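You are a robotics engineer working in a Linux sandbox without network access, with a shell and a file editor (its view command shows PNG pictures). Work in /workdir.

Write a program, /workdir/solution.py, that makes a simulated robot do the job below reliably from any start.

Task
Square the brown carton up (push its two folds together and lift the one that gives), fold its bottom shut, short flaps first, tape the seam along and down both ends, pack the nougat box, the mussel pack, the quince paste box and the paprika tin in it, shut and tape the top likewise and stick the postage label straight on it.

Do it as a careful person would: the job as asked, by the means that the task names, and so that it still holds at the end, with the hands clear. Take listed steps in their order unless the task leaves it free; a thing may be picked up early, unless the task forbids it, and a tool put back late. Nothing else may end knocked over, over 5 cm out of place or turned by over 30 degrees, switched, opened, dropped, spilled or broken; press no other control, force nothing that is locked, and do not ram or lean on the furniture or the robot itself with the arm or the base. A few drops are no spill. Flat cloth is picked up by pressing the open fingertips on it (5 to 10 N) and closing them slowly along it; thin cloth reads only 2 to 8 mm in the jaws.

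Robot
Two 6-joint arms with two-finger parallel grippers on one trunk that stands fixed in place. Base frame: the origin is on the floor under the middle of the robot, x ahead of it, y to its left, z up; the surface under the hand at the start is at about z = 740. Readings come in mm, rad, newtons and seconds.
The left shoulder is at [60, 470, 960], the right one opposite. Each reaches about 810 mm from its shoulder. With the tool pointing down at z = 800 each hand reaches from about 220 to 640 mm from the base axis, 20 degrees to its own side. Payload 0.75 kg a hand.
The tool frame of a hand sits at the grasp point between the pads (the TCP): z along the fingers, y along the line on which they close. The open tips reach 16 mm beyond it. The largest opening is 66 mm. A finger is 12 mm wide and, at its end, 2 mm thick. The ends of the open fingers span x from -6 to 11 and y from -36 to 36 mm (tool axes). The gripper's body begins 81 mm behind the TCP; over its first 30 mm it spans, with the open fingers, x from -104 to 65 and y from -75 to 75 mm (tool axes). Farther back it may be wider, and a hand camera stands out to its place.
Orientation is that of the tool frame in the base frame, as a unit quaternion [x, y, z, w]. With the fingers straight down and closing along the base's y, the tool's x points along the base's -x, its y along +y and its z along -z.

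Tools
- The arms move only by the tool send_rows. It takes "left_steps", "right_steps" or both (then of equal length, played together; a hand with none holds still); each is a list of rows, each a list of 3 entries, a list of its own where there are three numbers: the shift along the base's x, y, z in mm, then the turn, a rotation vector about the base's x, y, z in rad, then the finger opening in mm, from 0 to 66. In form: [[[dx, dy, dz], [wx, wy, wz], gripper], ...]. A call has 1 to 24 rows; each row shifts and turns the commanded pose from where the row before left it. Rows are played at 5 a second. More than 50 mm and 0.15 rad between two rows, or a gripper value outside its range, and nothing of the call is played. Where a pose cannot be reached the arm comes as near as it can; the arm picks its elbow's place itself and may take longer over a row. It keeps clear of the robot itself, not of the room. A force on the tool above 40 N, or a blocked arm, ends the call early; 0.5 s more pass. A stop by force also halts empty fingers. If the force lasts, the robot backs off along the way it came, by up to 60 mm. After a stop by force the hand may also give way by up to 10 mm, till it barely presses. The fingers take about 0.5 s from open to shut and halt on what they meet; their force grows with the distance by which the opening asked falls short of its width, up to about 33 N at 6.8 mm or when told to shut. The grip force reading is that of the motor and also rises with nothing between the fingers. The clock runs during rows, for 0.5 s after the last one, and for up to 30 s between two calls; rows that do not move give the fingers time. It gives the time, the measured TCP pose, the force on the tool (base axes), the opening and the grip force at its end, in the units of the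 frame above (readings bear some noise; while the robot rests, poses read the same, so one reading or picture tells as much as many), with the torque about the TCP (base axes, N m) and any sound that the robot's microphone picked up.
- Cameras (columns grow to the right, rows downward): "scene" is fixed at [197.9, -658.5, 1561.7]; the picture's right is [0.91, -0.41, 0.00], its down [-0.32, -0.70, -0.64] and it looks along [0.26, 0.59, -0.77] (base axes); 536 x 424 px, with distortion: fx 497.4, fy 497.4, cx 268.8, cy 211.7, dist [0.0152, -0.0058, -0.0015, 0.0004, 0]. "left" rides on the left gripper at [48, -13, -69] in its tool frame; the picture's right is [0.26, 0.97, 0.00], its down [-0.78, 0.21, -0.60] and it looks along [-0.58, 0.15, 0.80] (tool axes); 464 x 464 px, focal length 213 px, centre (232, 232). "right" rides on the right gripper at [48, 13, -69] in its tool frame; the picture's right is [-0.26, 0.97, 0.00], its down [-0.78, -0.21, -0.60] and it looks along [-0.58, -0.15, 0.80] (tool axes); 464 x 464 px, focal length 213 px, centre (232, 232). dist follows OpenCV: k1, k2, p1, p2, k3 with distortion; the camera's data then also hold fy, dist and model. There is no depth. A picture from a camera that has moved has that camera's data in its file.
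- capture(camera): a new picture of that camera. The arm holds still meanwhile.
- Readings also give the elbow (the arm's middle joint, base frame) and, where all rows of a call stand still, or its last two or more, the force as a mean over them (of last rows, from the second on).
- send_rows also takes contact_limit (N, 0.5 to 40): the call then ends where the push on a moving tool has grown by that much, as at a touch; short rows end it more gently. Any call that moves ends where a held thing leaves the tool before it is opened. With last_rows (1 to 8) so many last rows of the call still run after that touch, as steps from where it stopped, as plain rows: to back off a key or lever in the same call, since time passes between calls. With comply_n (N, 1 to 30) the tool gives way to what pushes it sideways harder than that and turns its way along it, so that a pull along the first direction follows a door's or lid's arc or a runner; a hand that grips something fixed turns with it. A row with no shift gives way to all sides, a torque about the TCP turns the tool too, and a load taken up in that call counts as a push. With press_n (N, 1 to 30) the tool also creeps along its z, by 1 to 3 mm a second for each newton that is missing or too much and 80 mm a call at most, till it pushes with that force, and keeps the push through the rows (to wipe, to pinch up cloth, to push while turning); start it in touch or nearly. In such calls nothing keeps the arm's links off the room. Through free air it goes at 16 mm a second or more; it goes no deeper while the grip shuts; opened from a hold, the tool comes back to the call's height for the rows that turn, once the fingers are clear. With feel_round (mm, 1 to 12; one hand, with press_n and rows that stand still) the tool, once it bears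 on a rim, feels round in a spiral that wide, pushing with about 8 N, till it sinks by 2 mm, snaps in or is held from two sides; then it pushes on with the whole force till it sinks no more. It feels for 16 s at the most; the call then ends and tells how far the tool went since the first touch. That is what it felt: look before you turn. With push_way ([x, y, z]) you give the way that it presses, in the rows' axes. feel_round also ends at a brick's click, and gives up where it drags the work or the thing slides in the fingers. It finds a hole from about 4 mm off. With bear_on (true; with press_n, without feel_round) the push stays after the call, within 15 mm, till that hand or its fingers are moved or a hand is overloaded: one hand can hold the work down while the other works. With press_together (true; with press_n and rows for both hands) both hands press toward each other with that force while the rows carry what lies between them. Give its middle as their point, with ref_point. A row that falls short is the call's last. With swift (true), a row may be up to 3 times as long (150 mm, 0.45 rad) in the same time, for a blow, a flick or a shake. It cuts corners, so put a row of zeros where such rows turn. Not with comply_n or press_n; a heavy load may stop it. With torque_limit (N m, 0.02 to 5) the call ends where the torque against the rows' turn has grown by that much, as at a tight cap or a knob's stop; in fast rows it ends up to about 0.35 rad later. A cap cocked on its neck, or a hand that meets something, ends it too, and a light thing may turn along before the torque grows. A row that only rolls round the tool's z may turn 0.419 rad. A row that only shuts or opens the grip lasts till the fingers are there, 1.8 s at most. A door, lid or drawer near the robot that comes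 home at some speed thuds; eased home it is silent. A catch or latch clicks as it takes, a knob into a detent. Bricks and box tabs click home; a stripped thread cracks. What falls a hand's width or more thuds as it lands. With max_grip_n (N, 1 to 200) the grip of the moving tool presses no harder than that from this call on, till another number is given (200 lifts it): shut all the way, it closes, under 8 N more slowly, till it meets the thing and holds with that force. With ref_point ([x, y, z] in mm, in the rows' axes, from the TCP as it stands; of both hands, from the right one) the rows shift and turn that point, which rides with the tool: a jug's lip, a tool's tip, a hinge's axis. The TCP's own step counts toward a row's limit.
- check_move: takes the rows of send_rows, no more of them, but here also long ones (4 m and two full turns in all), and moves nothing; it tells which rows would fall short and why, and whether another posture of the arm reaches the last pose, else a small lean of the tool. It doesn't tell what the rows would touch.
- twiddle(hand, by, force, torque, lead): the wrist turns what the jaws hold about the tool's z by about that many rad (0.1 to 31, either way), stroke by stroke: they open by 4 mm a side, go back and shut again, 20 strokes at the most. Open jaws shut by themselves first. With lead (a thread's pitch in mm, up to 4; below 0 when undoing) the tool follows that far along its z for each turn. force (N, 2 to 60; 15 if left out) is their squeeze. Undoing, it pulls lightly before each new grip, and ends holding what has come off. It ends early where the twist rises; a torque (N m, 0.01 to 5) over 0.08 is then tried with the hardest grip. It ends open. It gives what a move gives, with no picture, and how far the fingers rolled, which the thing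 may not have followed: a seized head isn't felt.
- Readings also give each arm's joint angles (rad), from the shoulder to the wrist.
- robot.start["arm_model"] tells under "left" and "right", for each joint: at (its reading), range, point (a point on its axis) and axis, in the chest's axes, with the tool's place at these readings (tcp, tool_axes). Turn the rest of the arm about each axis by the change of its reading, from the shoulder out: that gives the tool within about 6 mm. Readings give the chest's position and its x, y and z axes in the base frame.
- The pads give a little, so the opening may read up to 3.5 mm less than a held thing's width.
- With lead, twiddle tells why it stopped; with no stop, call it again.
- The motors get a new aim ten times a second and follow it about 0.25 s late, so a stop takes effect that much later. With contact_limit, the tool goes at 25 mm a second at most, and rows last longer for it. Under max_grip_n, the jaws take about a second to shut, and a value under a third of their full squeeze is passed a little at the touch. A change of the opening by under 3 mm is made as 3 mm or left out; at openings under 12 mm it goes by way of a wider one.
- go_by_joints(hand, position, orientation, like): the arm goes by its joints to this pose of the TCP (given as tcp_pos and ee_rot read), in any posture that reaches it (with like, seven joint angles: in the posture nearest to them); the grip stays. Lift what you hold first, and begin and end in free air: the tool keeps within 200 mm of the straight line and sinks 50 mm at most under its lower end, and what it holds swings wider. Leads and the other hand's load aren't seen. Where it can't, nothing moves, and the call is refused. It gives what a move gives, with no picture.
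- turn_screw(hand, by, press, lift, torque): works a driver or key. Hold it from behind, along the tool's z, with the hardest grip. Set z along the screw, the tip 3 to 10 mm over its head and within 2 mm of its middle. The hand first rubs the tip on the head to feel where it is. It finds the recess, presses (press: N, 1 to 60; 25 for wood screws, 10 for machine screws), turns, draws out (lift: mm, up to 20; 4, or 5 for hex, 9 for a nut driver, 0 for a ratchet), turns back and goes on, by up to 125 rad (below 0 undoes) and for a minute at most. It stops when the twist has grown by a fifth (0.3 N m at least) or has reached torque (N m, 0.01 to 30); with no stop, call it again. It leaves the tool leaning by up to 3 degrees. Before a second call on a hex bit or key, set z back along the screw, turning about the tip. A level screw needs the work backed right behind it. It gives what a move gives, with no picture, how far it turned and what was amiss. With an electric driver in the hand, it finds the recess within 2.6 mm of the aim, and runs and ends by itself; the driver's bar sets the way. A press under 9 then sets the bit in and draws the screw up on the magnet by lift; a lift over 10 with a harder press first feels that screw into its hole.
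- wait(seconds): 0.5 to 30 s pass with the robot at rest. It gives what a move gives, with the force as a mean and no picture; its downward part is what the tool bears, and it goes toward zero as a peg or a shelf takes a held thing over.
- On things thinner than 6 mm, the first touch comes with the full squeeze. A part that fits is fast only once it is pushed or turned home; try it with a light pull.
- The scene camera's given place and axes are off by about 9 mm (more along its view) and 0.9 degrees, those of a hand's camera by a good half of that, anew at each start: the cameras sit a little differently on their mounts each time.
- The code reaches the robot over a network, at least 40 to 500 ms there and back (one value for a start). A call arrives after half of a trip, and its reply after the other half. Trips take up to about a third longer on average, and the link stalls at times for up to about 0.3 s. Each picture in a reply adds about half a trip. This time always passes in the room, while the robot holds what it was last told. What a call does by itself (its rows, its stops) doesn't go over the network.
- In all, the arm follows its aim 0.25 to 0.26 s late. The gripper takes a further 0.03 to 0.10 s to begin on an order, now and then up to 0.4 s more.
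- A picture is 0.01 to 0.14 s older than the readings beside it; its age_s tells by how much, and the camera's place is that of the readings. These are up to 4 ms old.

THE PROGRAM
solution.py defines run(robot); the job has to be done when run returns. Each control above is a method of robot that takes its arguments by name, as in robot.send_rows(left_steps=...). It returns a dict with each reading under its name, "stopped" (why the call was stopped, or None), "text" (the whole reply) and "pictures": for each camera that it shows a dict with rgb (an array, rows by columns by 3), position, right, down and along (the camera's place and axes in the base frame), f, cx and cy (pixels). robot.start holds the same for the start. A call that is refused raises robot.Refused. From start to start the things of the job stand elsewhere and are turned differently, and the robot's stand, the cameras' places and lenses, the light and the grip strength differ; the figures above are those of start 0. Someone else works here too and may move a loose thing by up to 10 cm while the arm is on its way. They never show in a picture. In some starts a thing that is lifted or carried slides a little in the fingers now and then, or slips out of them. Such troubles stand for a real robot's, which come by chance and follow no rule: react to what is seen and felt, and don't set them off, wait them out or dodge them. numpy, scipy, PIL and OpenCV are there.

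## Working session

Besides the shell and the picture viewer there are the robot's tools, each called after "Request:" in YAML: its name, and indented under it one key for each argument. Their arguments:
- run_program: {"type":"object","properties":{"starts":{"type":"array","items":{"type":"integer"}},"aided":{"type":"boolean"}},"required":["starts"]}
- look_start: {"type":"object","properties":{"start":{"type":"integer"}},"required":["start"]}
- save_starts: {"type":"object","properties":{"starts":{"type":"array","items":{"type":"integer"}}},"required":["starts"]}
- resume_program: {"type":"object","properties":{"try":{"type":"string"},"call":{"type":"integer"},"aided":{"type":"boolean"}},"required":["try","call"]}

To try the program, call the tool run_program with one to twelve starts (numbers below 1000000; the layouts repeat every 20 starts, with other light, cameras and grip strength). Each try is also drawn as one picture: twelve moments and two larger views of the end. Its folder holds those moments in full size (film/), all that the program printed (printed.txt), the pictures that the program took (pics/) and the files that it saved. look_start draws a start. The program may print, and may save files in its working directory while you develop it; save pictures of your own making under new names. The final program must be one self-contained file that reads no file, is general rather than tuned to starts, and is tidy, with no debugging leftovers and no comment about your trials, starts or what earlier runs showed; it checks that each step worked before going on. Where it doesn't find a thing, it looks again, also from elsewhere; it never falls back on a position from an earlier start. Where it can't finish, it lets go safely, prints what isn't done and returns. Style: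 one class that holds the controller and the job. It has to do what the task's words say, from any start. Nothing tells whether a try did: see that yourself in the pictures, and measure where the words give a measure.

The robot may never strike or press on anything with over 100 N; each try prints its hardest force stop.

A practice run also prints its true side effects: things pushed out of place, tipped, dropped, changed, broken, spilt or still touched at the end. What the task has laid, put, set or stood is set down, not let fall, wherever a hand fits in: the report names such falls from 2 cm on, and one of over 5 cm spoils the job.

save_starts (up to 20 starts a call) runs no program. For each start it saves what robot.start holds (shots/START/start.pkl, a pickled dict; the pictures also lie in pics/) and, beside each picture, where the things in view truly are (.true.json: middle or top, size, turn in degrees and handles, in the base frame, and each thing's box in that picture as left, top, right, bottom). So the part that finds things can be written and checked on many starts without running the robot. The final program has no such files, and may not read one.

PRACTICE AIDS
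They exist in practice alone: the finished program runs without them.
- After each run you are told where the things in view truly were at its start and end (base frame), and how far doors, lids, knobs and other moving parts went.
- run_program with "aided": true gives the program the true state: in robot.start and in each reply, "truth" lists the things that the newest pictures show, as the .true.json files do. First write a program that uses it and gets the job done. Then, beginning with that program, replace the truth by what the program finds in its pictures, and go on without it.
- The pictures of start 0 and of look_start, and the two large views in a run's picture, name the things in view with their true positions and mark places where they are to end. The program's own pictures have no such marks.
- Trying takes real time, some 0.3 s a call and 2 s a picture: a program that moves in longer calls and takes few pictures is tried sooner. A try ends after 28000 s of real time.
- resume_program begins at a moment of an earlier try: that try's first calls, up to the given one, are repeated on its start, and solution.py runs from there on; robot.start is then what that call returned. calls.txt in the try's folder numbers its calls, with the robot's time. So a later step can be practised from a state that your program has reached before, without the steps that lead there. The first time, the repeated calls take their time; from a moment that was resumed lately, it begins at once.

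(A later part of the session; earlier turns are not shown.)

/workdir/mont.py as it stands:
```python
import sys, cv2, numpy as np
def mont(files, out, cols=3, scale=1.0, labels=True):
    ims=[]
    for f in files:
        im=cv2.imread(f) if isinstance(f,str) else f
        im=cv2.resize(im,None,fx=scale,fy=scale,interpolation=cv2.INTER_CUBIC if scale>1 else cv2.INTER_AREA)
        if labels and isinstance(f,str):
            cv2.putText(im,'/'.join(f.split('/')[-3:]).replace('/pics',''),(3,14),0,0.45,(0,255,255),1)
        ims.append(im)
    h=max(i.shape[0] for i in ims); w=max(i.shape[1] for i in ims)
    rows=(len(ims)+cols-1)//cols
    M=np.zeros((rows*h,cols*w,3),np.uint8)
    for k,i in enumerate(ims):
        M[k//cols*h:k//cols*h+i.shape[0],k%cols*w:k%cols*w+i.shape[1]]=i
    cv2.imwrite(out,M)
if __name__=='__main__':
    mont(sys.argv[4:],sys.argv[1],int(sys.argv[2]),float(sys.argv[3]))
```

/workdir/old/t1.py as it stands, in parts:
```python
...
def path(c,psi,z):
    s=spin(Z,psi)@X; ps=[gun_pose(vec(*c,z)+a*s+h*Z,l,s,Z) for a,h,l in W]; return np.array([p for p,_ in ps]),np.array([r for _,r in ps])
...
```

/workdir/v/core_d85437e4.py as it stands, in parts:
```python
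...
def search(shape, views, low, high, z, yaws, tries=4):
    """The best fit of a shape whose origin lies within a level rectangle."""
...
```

View /workdir/v/t_a.png

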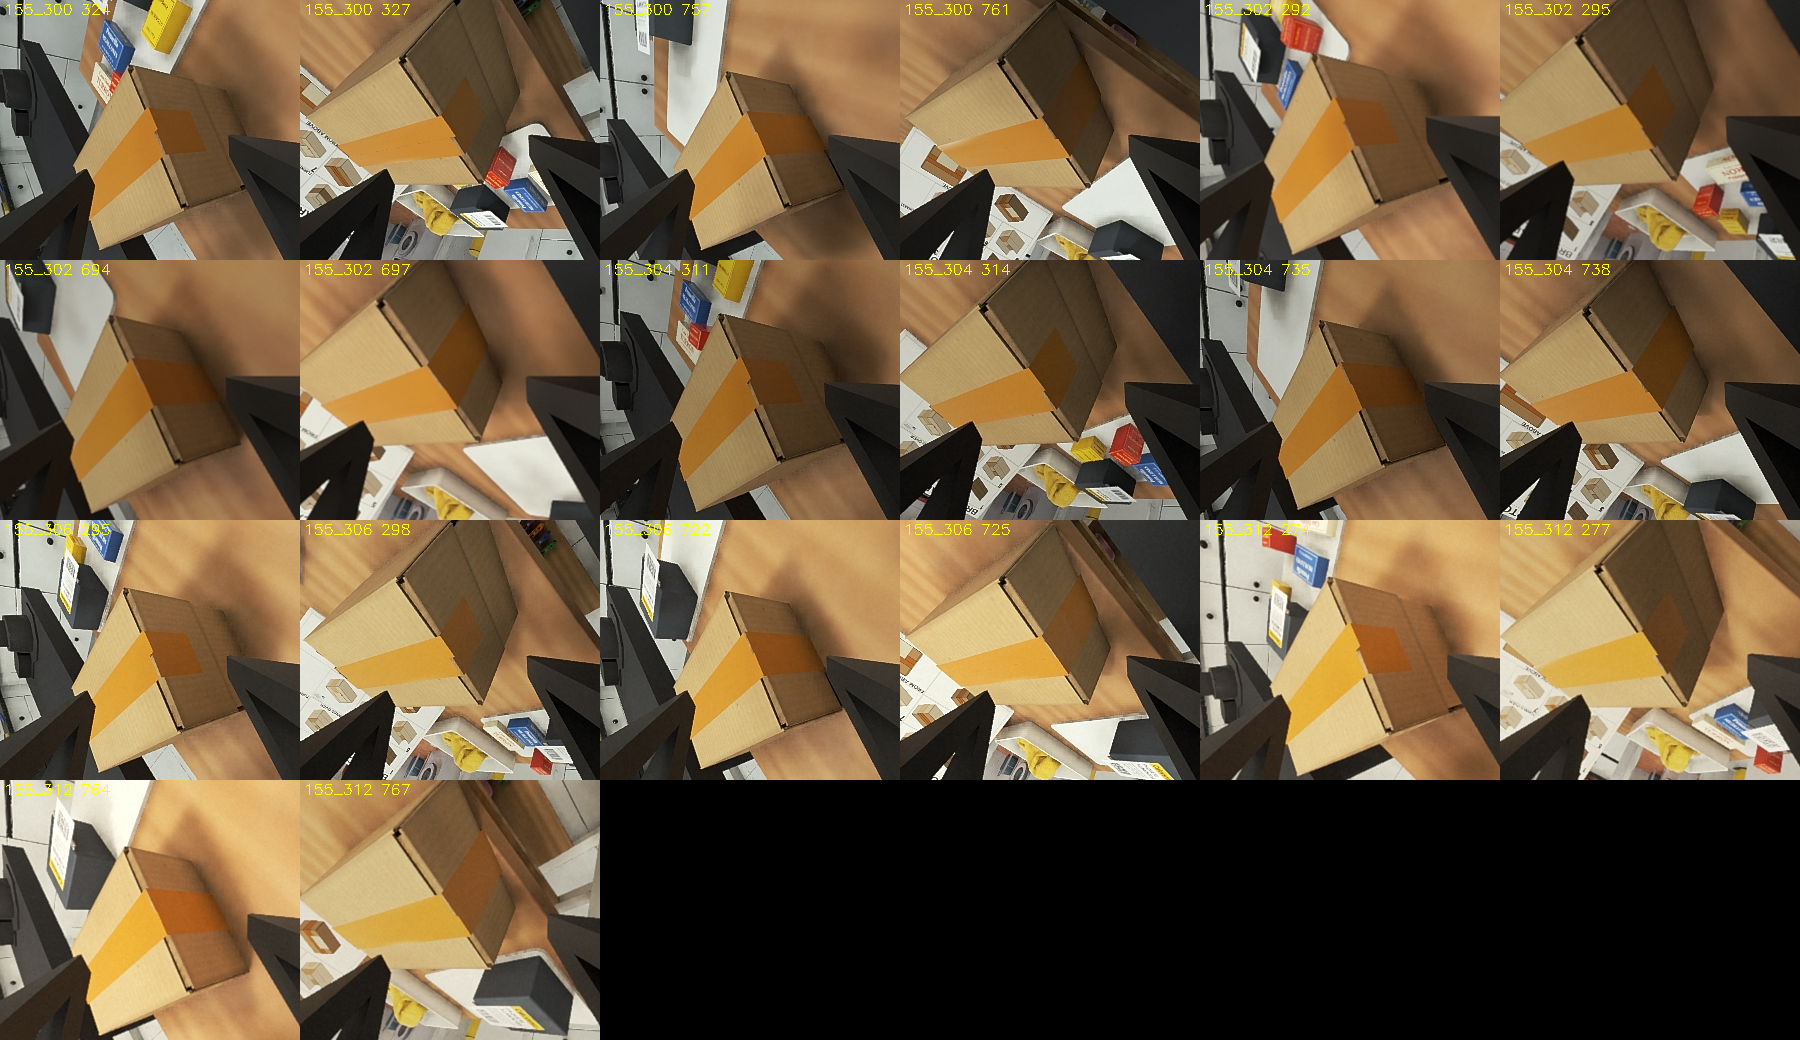

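View /workdir/v/t_b.png

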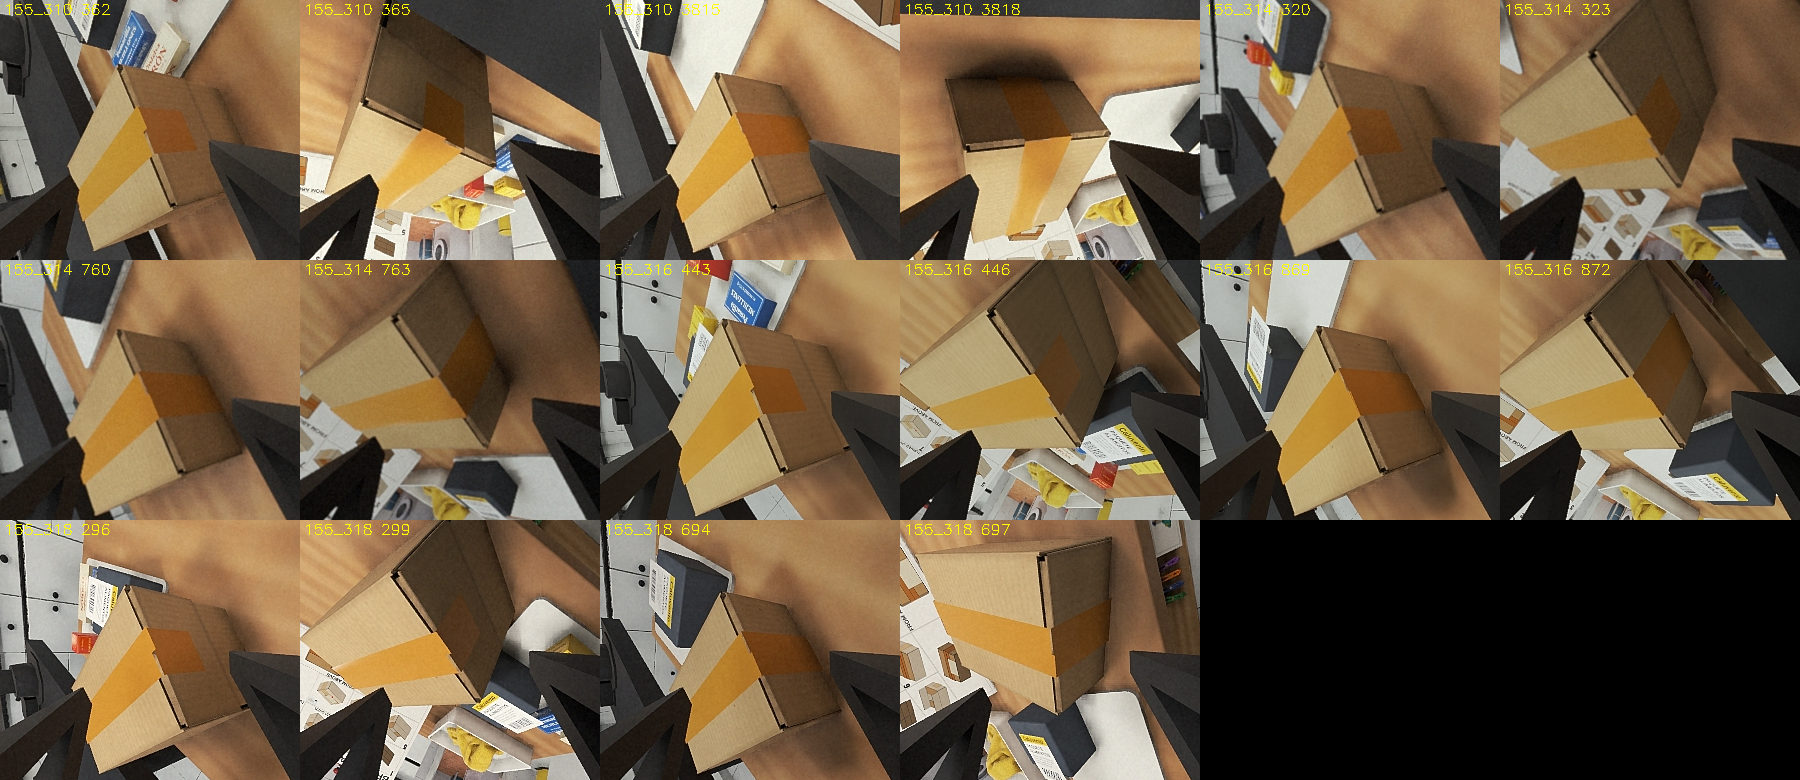

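View /workdir/v/t_c.png

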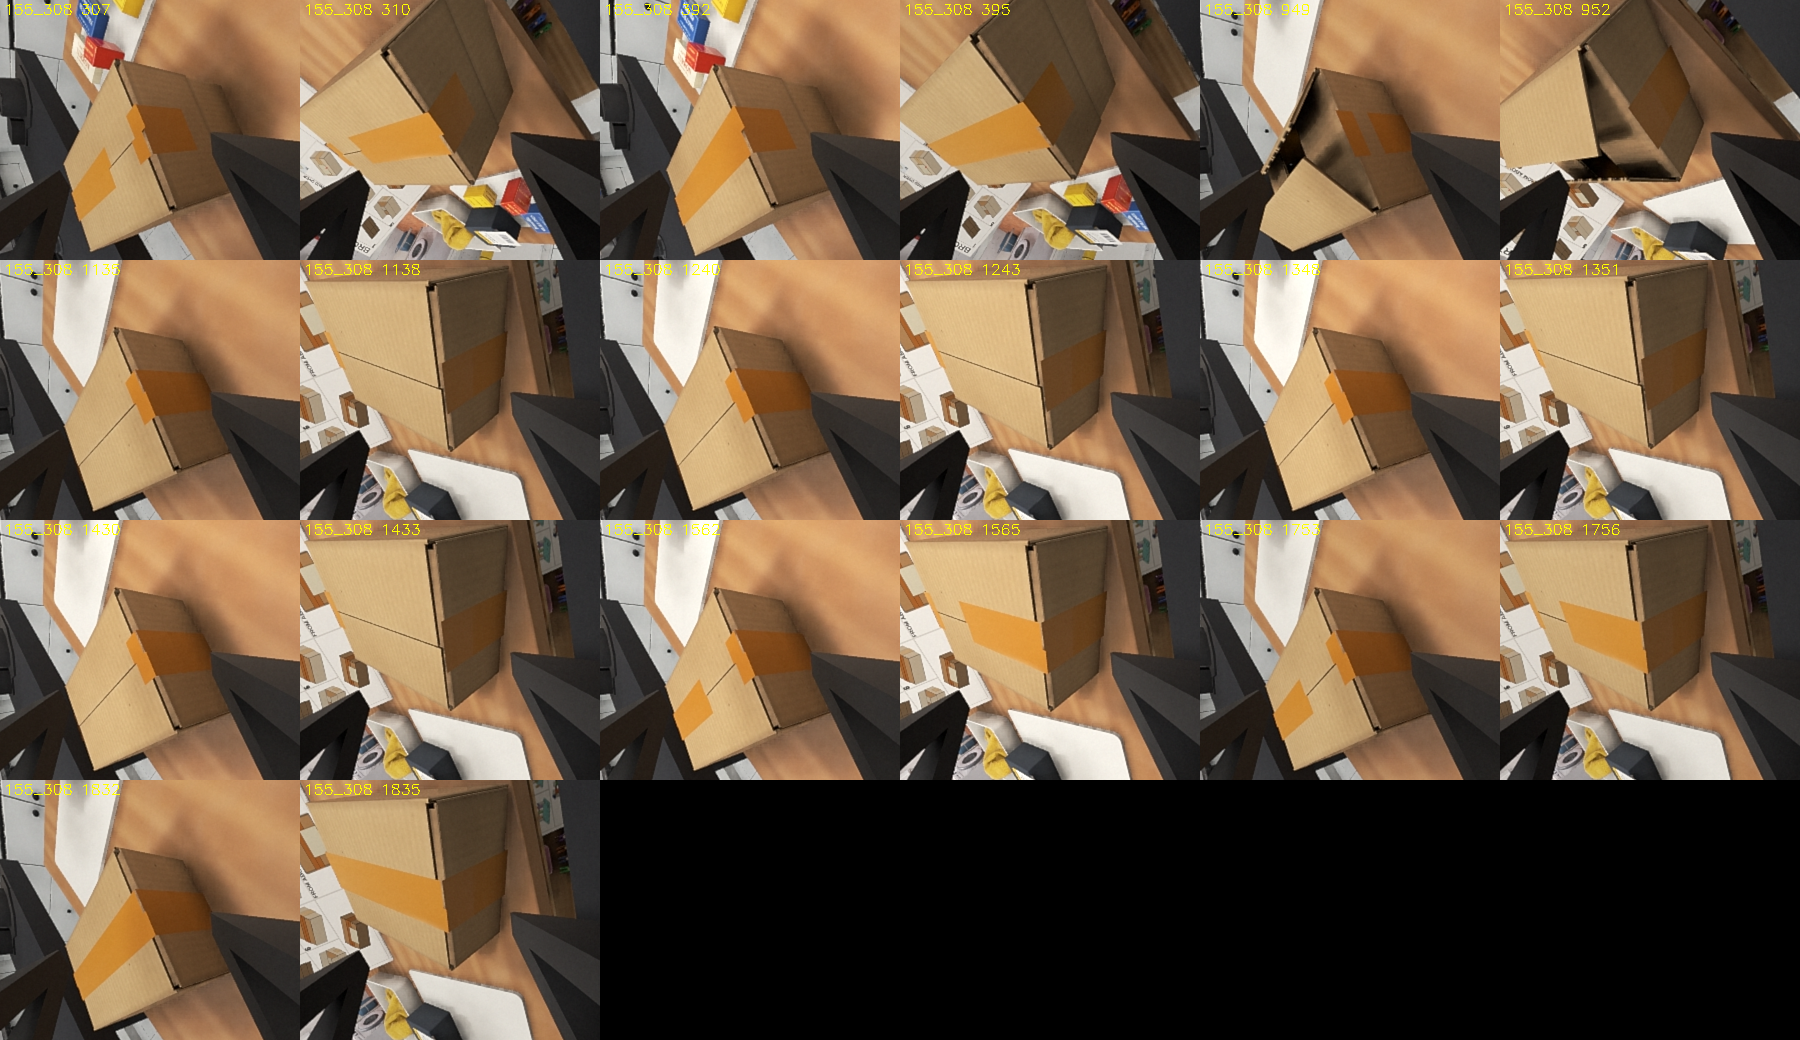

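```bash
cd /workdir && export OMP_NUM_THREADS=1; grep -n "max_grip" runs/155_start302/calls.txt | cut -c1-60,200-260 | head -5; head -3 runs/155_start302/calls.txt | cut -c1-200
cat > /tmp/ins.py <<'E'
import glob,os,re,sys,json,cv2
sys.path.insert(0,'/workdir')
from mont import mont
ins,lab=[],[]
for d in sorted(glob.glob('/workdir/runs/155_*')):
    L=open(d+'/calls.txt').read().splitlines()
    g=[int(re.match(r'\s*(\d+)',l).group(1)) for l in L if re.search(r'max_grip_n\W+15',l)]
    fs=sorted(glob.glob(d+'/pics/*.png'),key=lambda f:int(os.path.basename(f).split('_')[0]))
    n=lambda f:int(os.path.basename(f).split('_')[0])
    print(d[-3:],g)
    def tile(f):
        im=cv2.resize(cv2.imread(f)[20:380,50:410],(360,360)); cv2.putText(im,'%s %d'%(d[-3:],n(f)),(3,16),0,0.6,(0,255,255),2); return im
    if g: ins+=[tile(f) for f in [f for f in fs if n(f)>g[-1] and 'scene' not in f][:2]]
    lab.append(tile([f for f in fs if 'right' in os.path.basename(f)][-1]))
if ins: mont(ins,'/workdir/v/ins.png',5,1)
mont(lab,'/workdir/v/lab.png',5,1)
E
python3 /tmp/ins.py
```

```text
1 0.9 s go_by_joints
2 1.8 s go_by_joints
3 5.3 s send_rows
300 []
302 []
304 []
306 []
308 []
310 []
312 []
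314 []
316 []
318 []
```

View /workdir/v/lab.png

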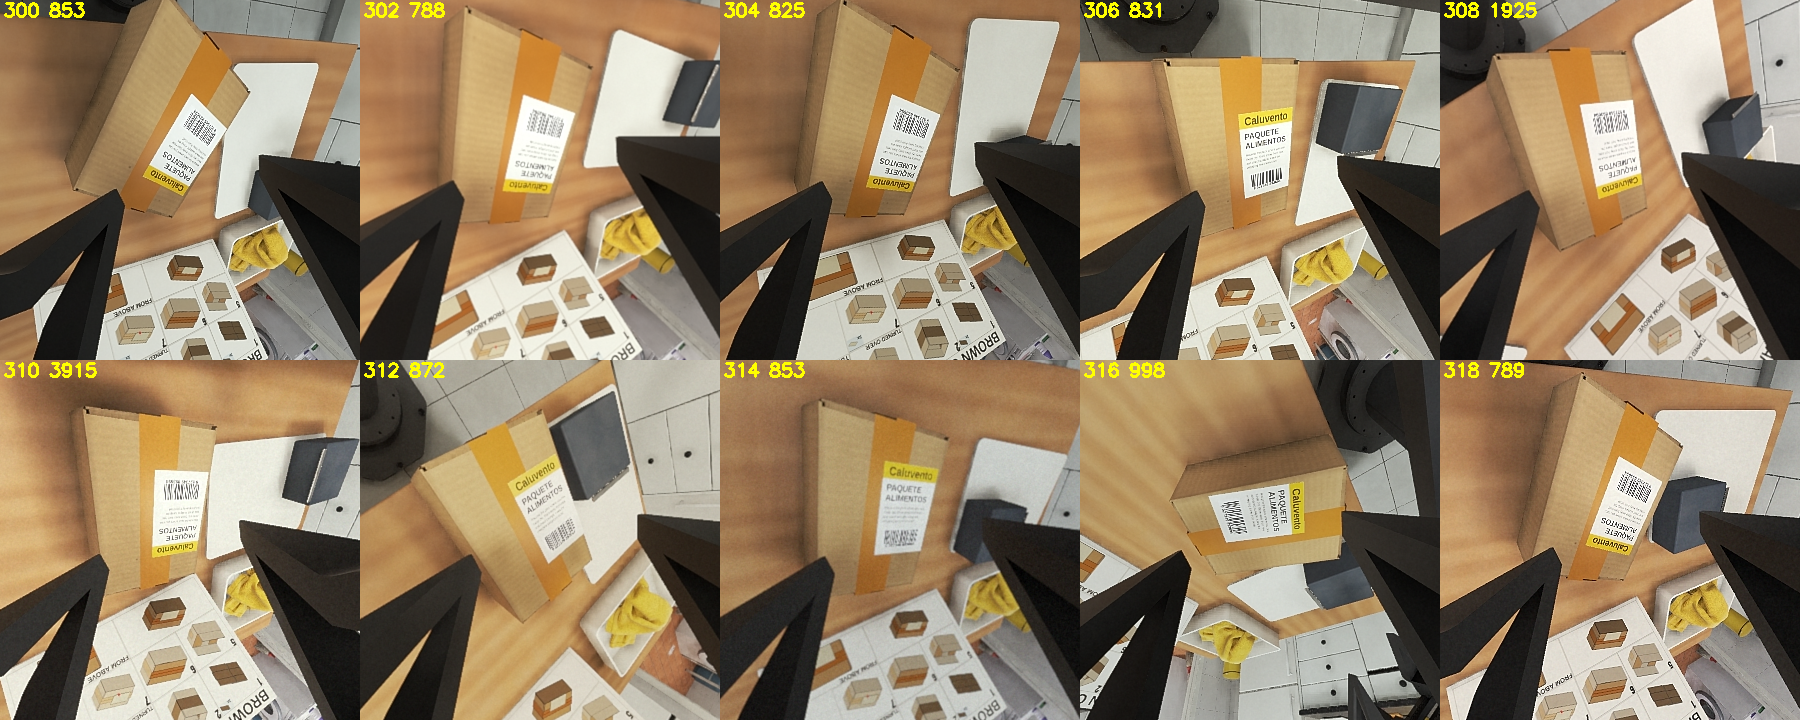

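```bash
cd /workdir && export OMP_NUM_THREADS=1; cat > /tmp/ins.py <<'E'
import glob,os,sys,json,cv2,numpy as np
sys.path.insert(0,'/workdir')
from mont import mont
ins=[]
n=lambda f:int(os.path.basename(f).split('_')[0])
for d in sorted(glob.glob('/workdir/runs/155_*')):
    fs=[f for f in sorted(glob.glob(d+'/pics/*.png'),key=n) if 'scene' not in os.path.basename(f) and 400<n(f)<1000]
    got=[]
    for f in fs:
        im=cv2.imread(f)[40:340,70:400]; h=cv2.cvtColor(im,cv2.COLOR_BGR2HSV).astype(int)
        red=((h[...,0]<7)|(h[...,0]>174))&(h[...,1]>165)&(h[...,2]>50); blue=(abs(h[...,0]-108)<10)&(h[...,1]>120)&(h[...,2]>45)
        if red.sum()>250 and blue.sum()>120: got.append(f)
    for f in got[-2:]:
        im=cv2.resize(cv2.imread(f)[20:380,50:410],(360,360)); im=(255*(im/255)**0.7).astype('uint8'); cv2.putText(im,'%s %d'%(d[-3:],n(f)),(3,16),0,0.6,(0,255,255),2); ins.append(im)
    print(d[-3:],[n(f) for f in got[-5:]])
mont(ins,'/workdir/v/ins.png',5,1)
E
python3 /tmp/ins.py
```

```text
300 [601, 623, 629, 641, 650]
302 [600, 602, 606, 619, 628]
304 [644, 659, 661, 667, 668]
306 [600, 626, 633, 647, 655]
308 [738, 740, 743, 755, 757]
310 [644, 650, 658, 679, 685]
312 [646, 667, 675, 689, 699]
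314 [638, 659, 667, 682, 692]
316 [703, 708, 716, 736, 742]
318 [576, 596, 598, 602, 616]
```

View /workdir/v/ins.png

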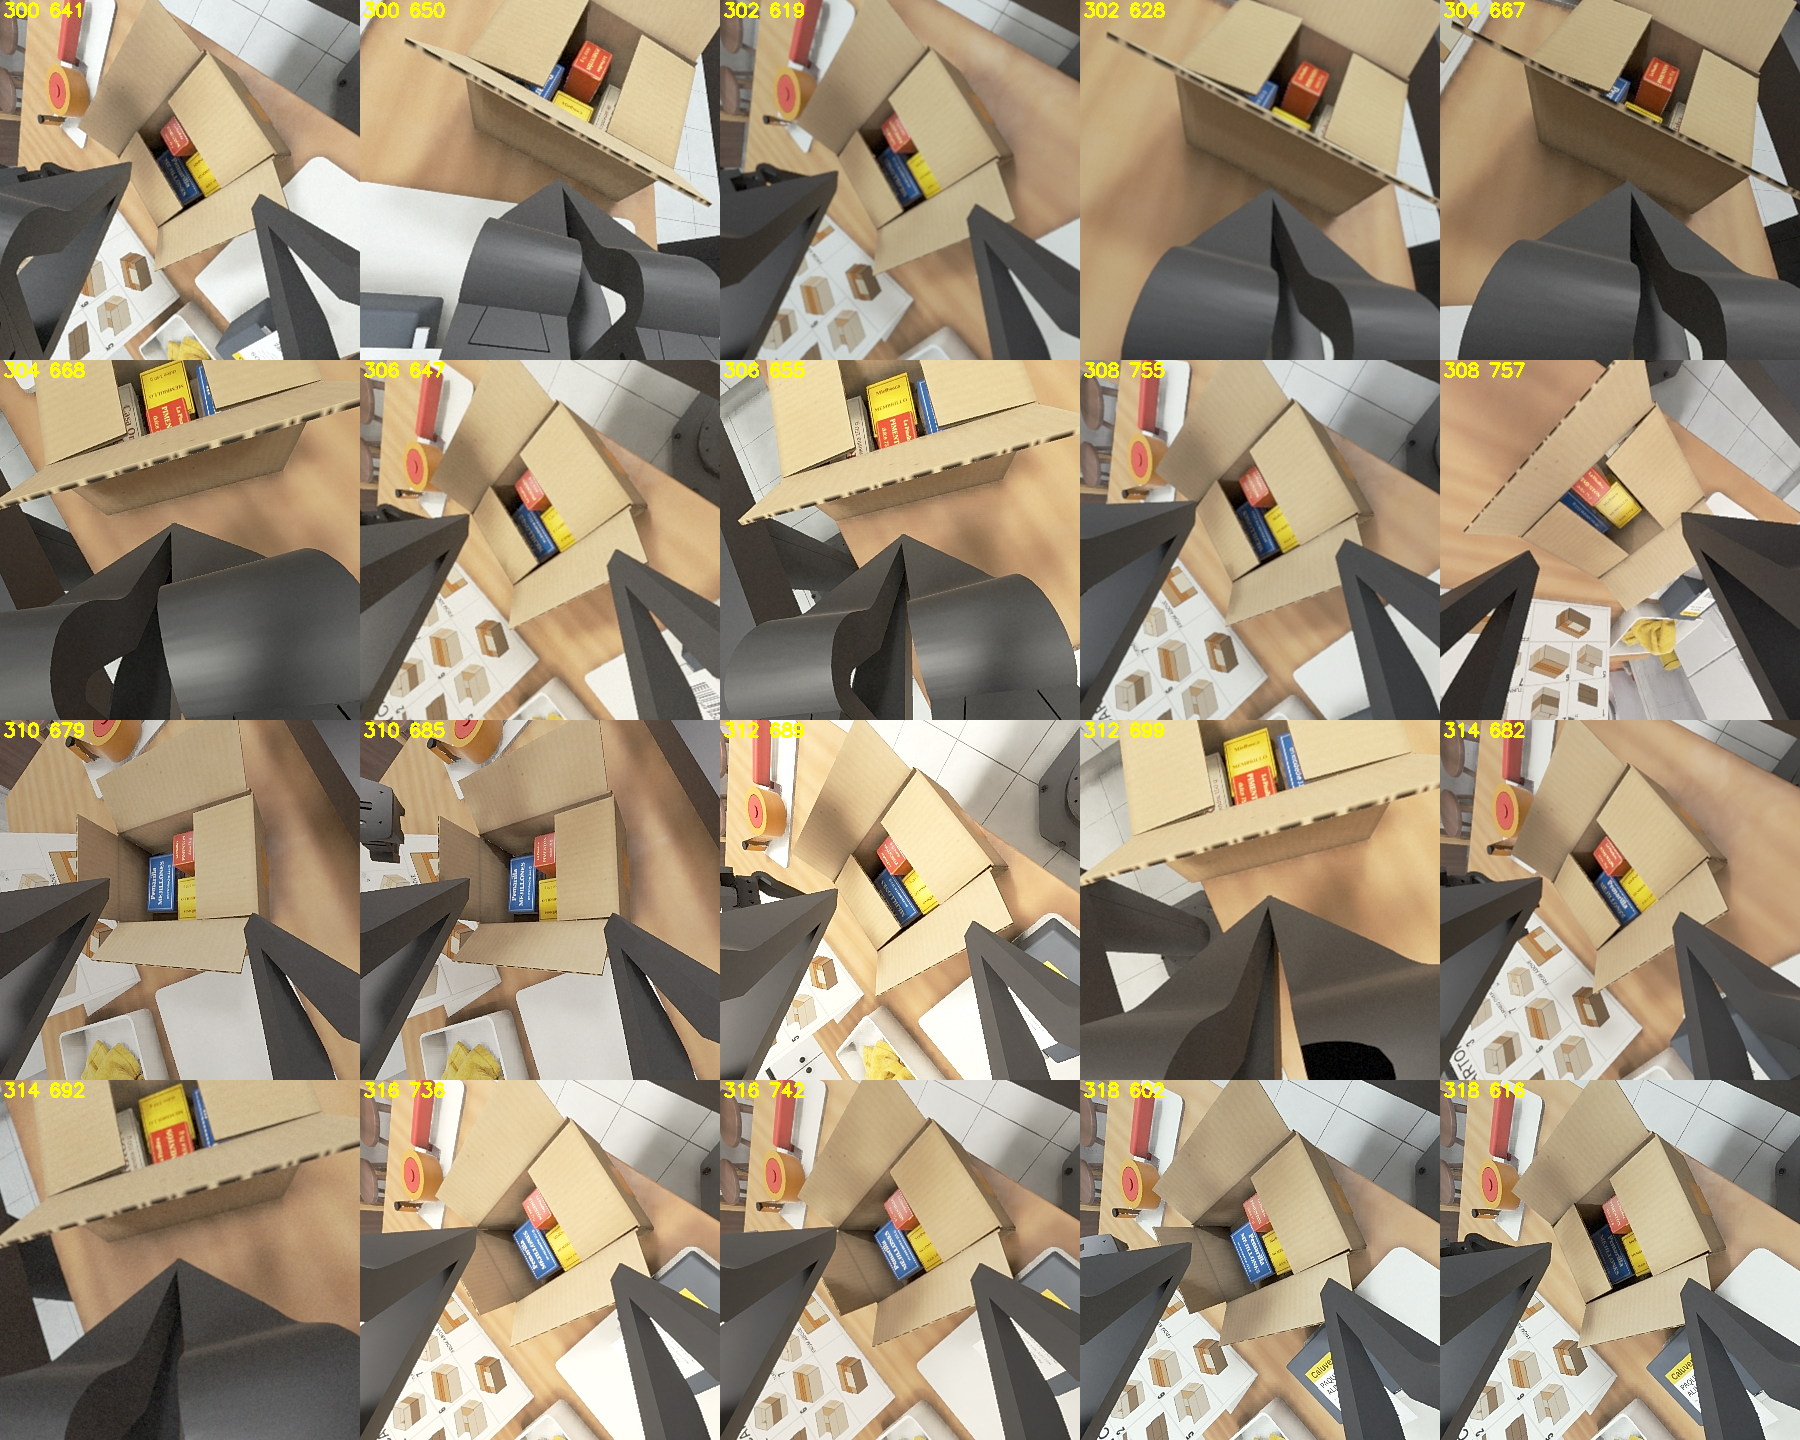

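View /workdir/runs/155_start310/film.png

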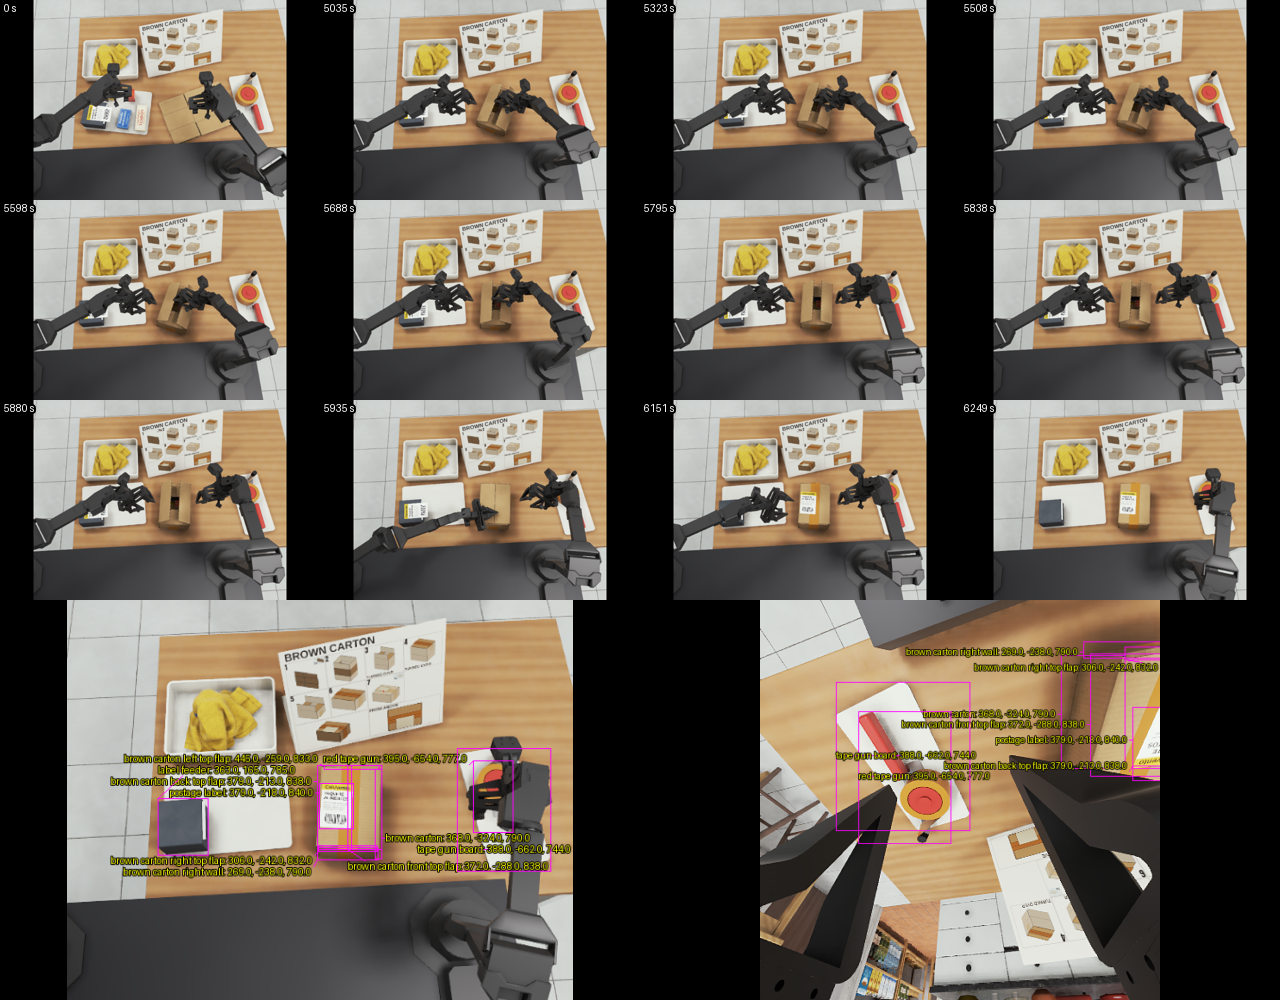

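```bash
cd /workdir && export OMP_NUM_THREADS=1; grep -n -i "left the tool\|stopped\|thud" runs/155_*/calls.txt | cut -c1-170 | head -20; cat > /tmp/ins2.py <<'E'
import glob,os,sys,json,cv2,numpy as np
sys.path.insert(0,'/workdir')
from mont import mont
ins=[]
n=lambda f:int(os.path.basename(f).split('_')[0])
for s,hi in (('308',740),('310',650),('316',708),('318',596)):
    d='/workdir/runs/155_start'+s
    fs=[f for f in sorted(glob.glob(d+'/pics/*_right.png'),key=n) if hi-110<n(f)<hi]
    for f in fs[::-1][:12:2][::-1]:
        im=cv2.resize(cv2.imread(f)[20:380,50:410],(300,300)); im=(255*(im/255)**0.7).astype('uint8'); cv2.putText(im,'%s %d'%(s,n(f)),(3,16),0,0.6,(0,255,255),2); ins.append(im)
mont(ins,'/workdir/v/ins.png',6,1)
out=[]
for s,lo,hi,st,cam in (('308',440,720,2,'scene'),('310',690,1100,5,'right')):
    fs=[f for f in sorted(glob.glob('/workdir/runs/155_start%s/pics/*_%s.png'%(s,cam)),key=n) if lo<n(f)<hi]
    for f in [fs[int(i)] for i in np.linspace(0,len(fs)-1,12)]:
        im=cv2.imread(f); im=cv2.resize(im[90:350,60:400] if cam=='scene' else im[20:380,0:464],(300,230)); cv2.putText(im,'%s %d'%(s,n(f)),(3,16),0,0.6,(0,255,255),2); out.append(im)
mont(out,'/workdir/v/m.png',6,1)
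E
python3 /tmp/ins2.py
```

```text
(no output)
```

View /workdir/v/ins.png

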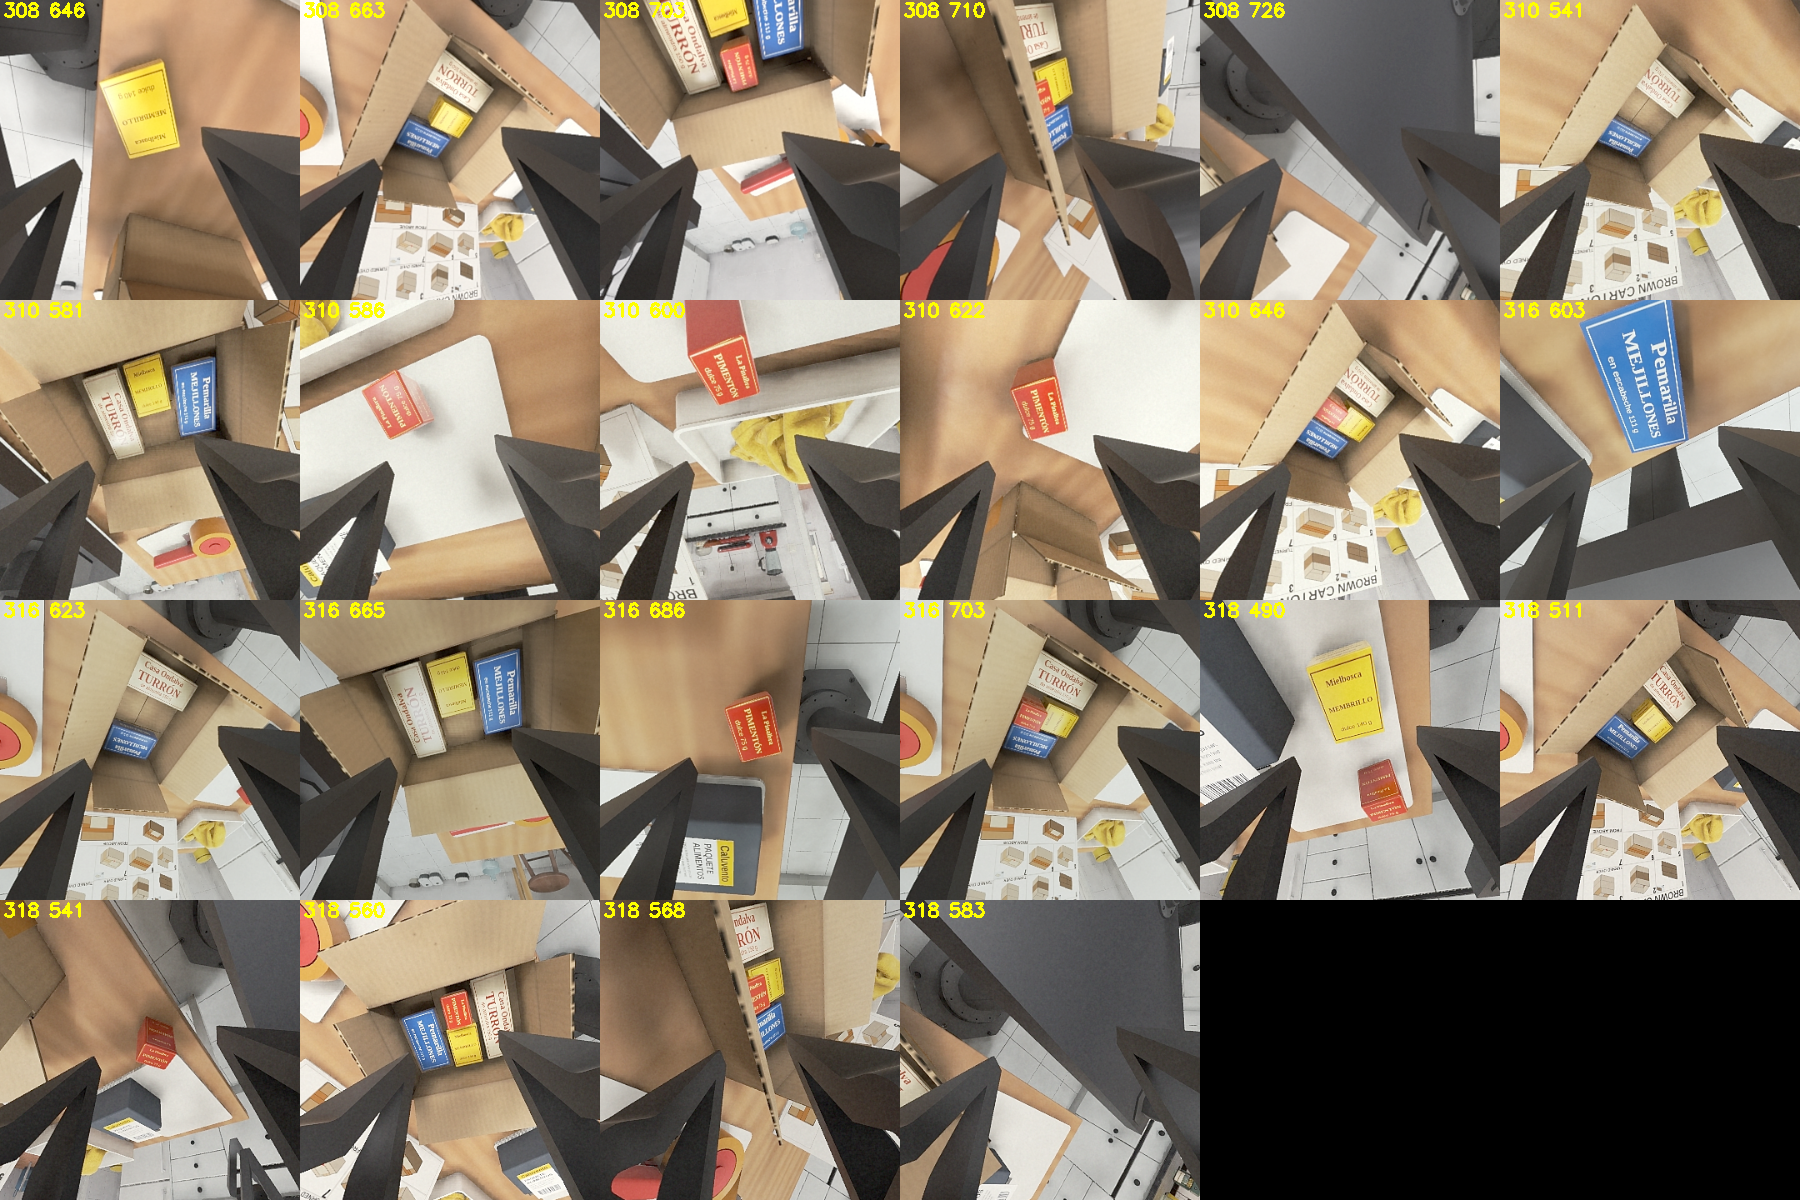

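View /workdir/v/m.png

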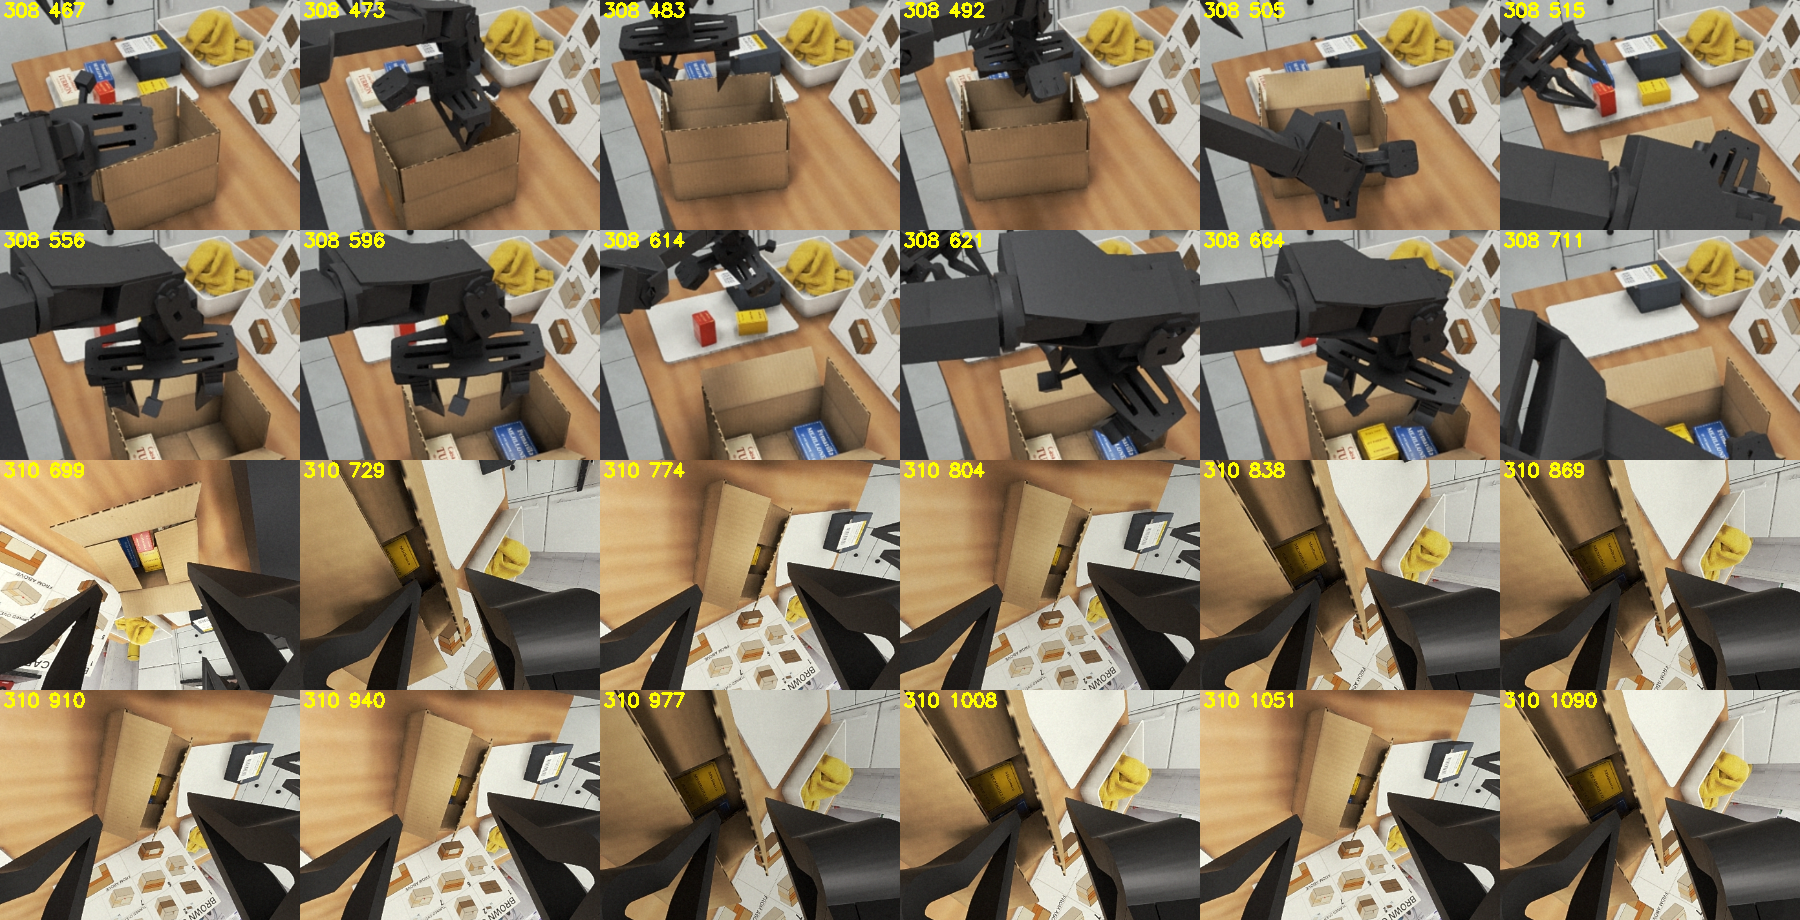

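```bash
cd /workdir && cmp solution.py runs/155_start310/solution.py && echo "identical to the tested file"; grep -c "^class " solution.py; grep -n "^import\|^from" solution.py; grep -nE "\bopen\(|truth|pickle|/workdir" solution.py; awk '$1==700||$1==3680' runs/155_start310/calls.txt; grep -c "^seal" runs/155_start308/printed.txt
```

```text
identical to the tested file
1
6:import itertools
7:from contextlib import suppress
8:from types import SimpleNamespace as Record
10:import cv2
11:import numpy as np
12:from scipy.sparse.csgraph import dijkstra
13:from scipy.spatial.transform import Rotation
700 1533.6 s send_rows
3680 5864.0 s capture
11
```

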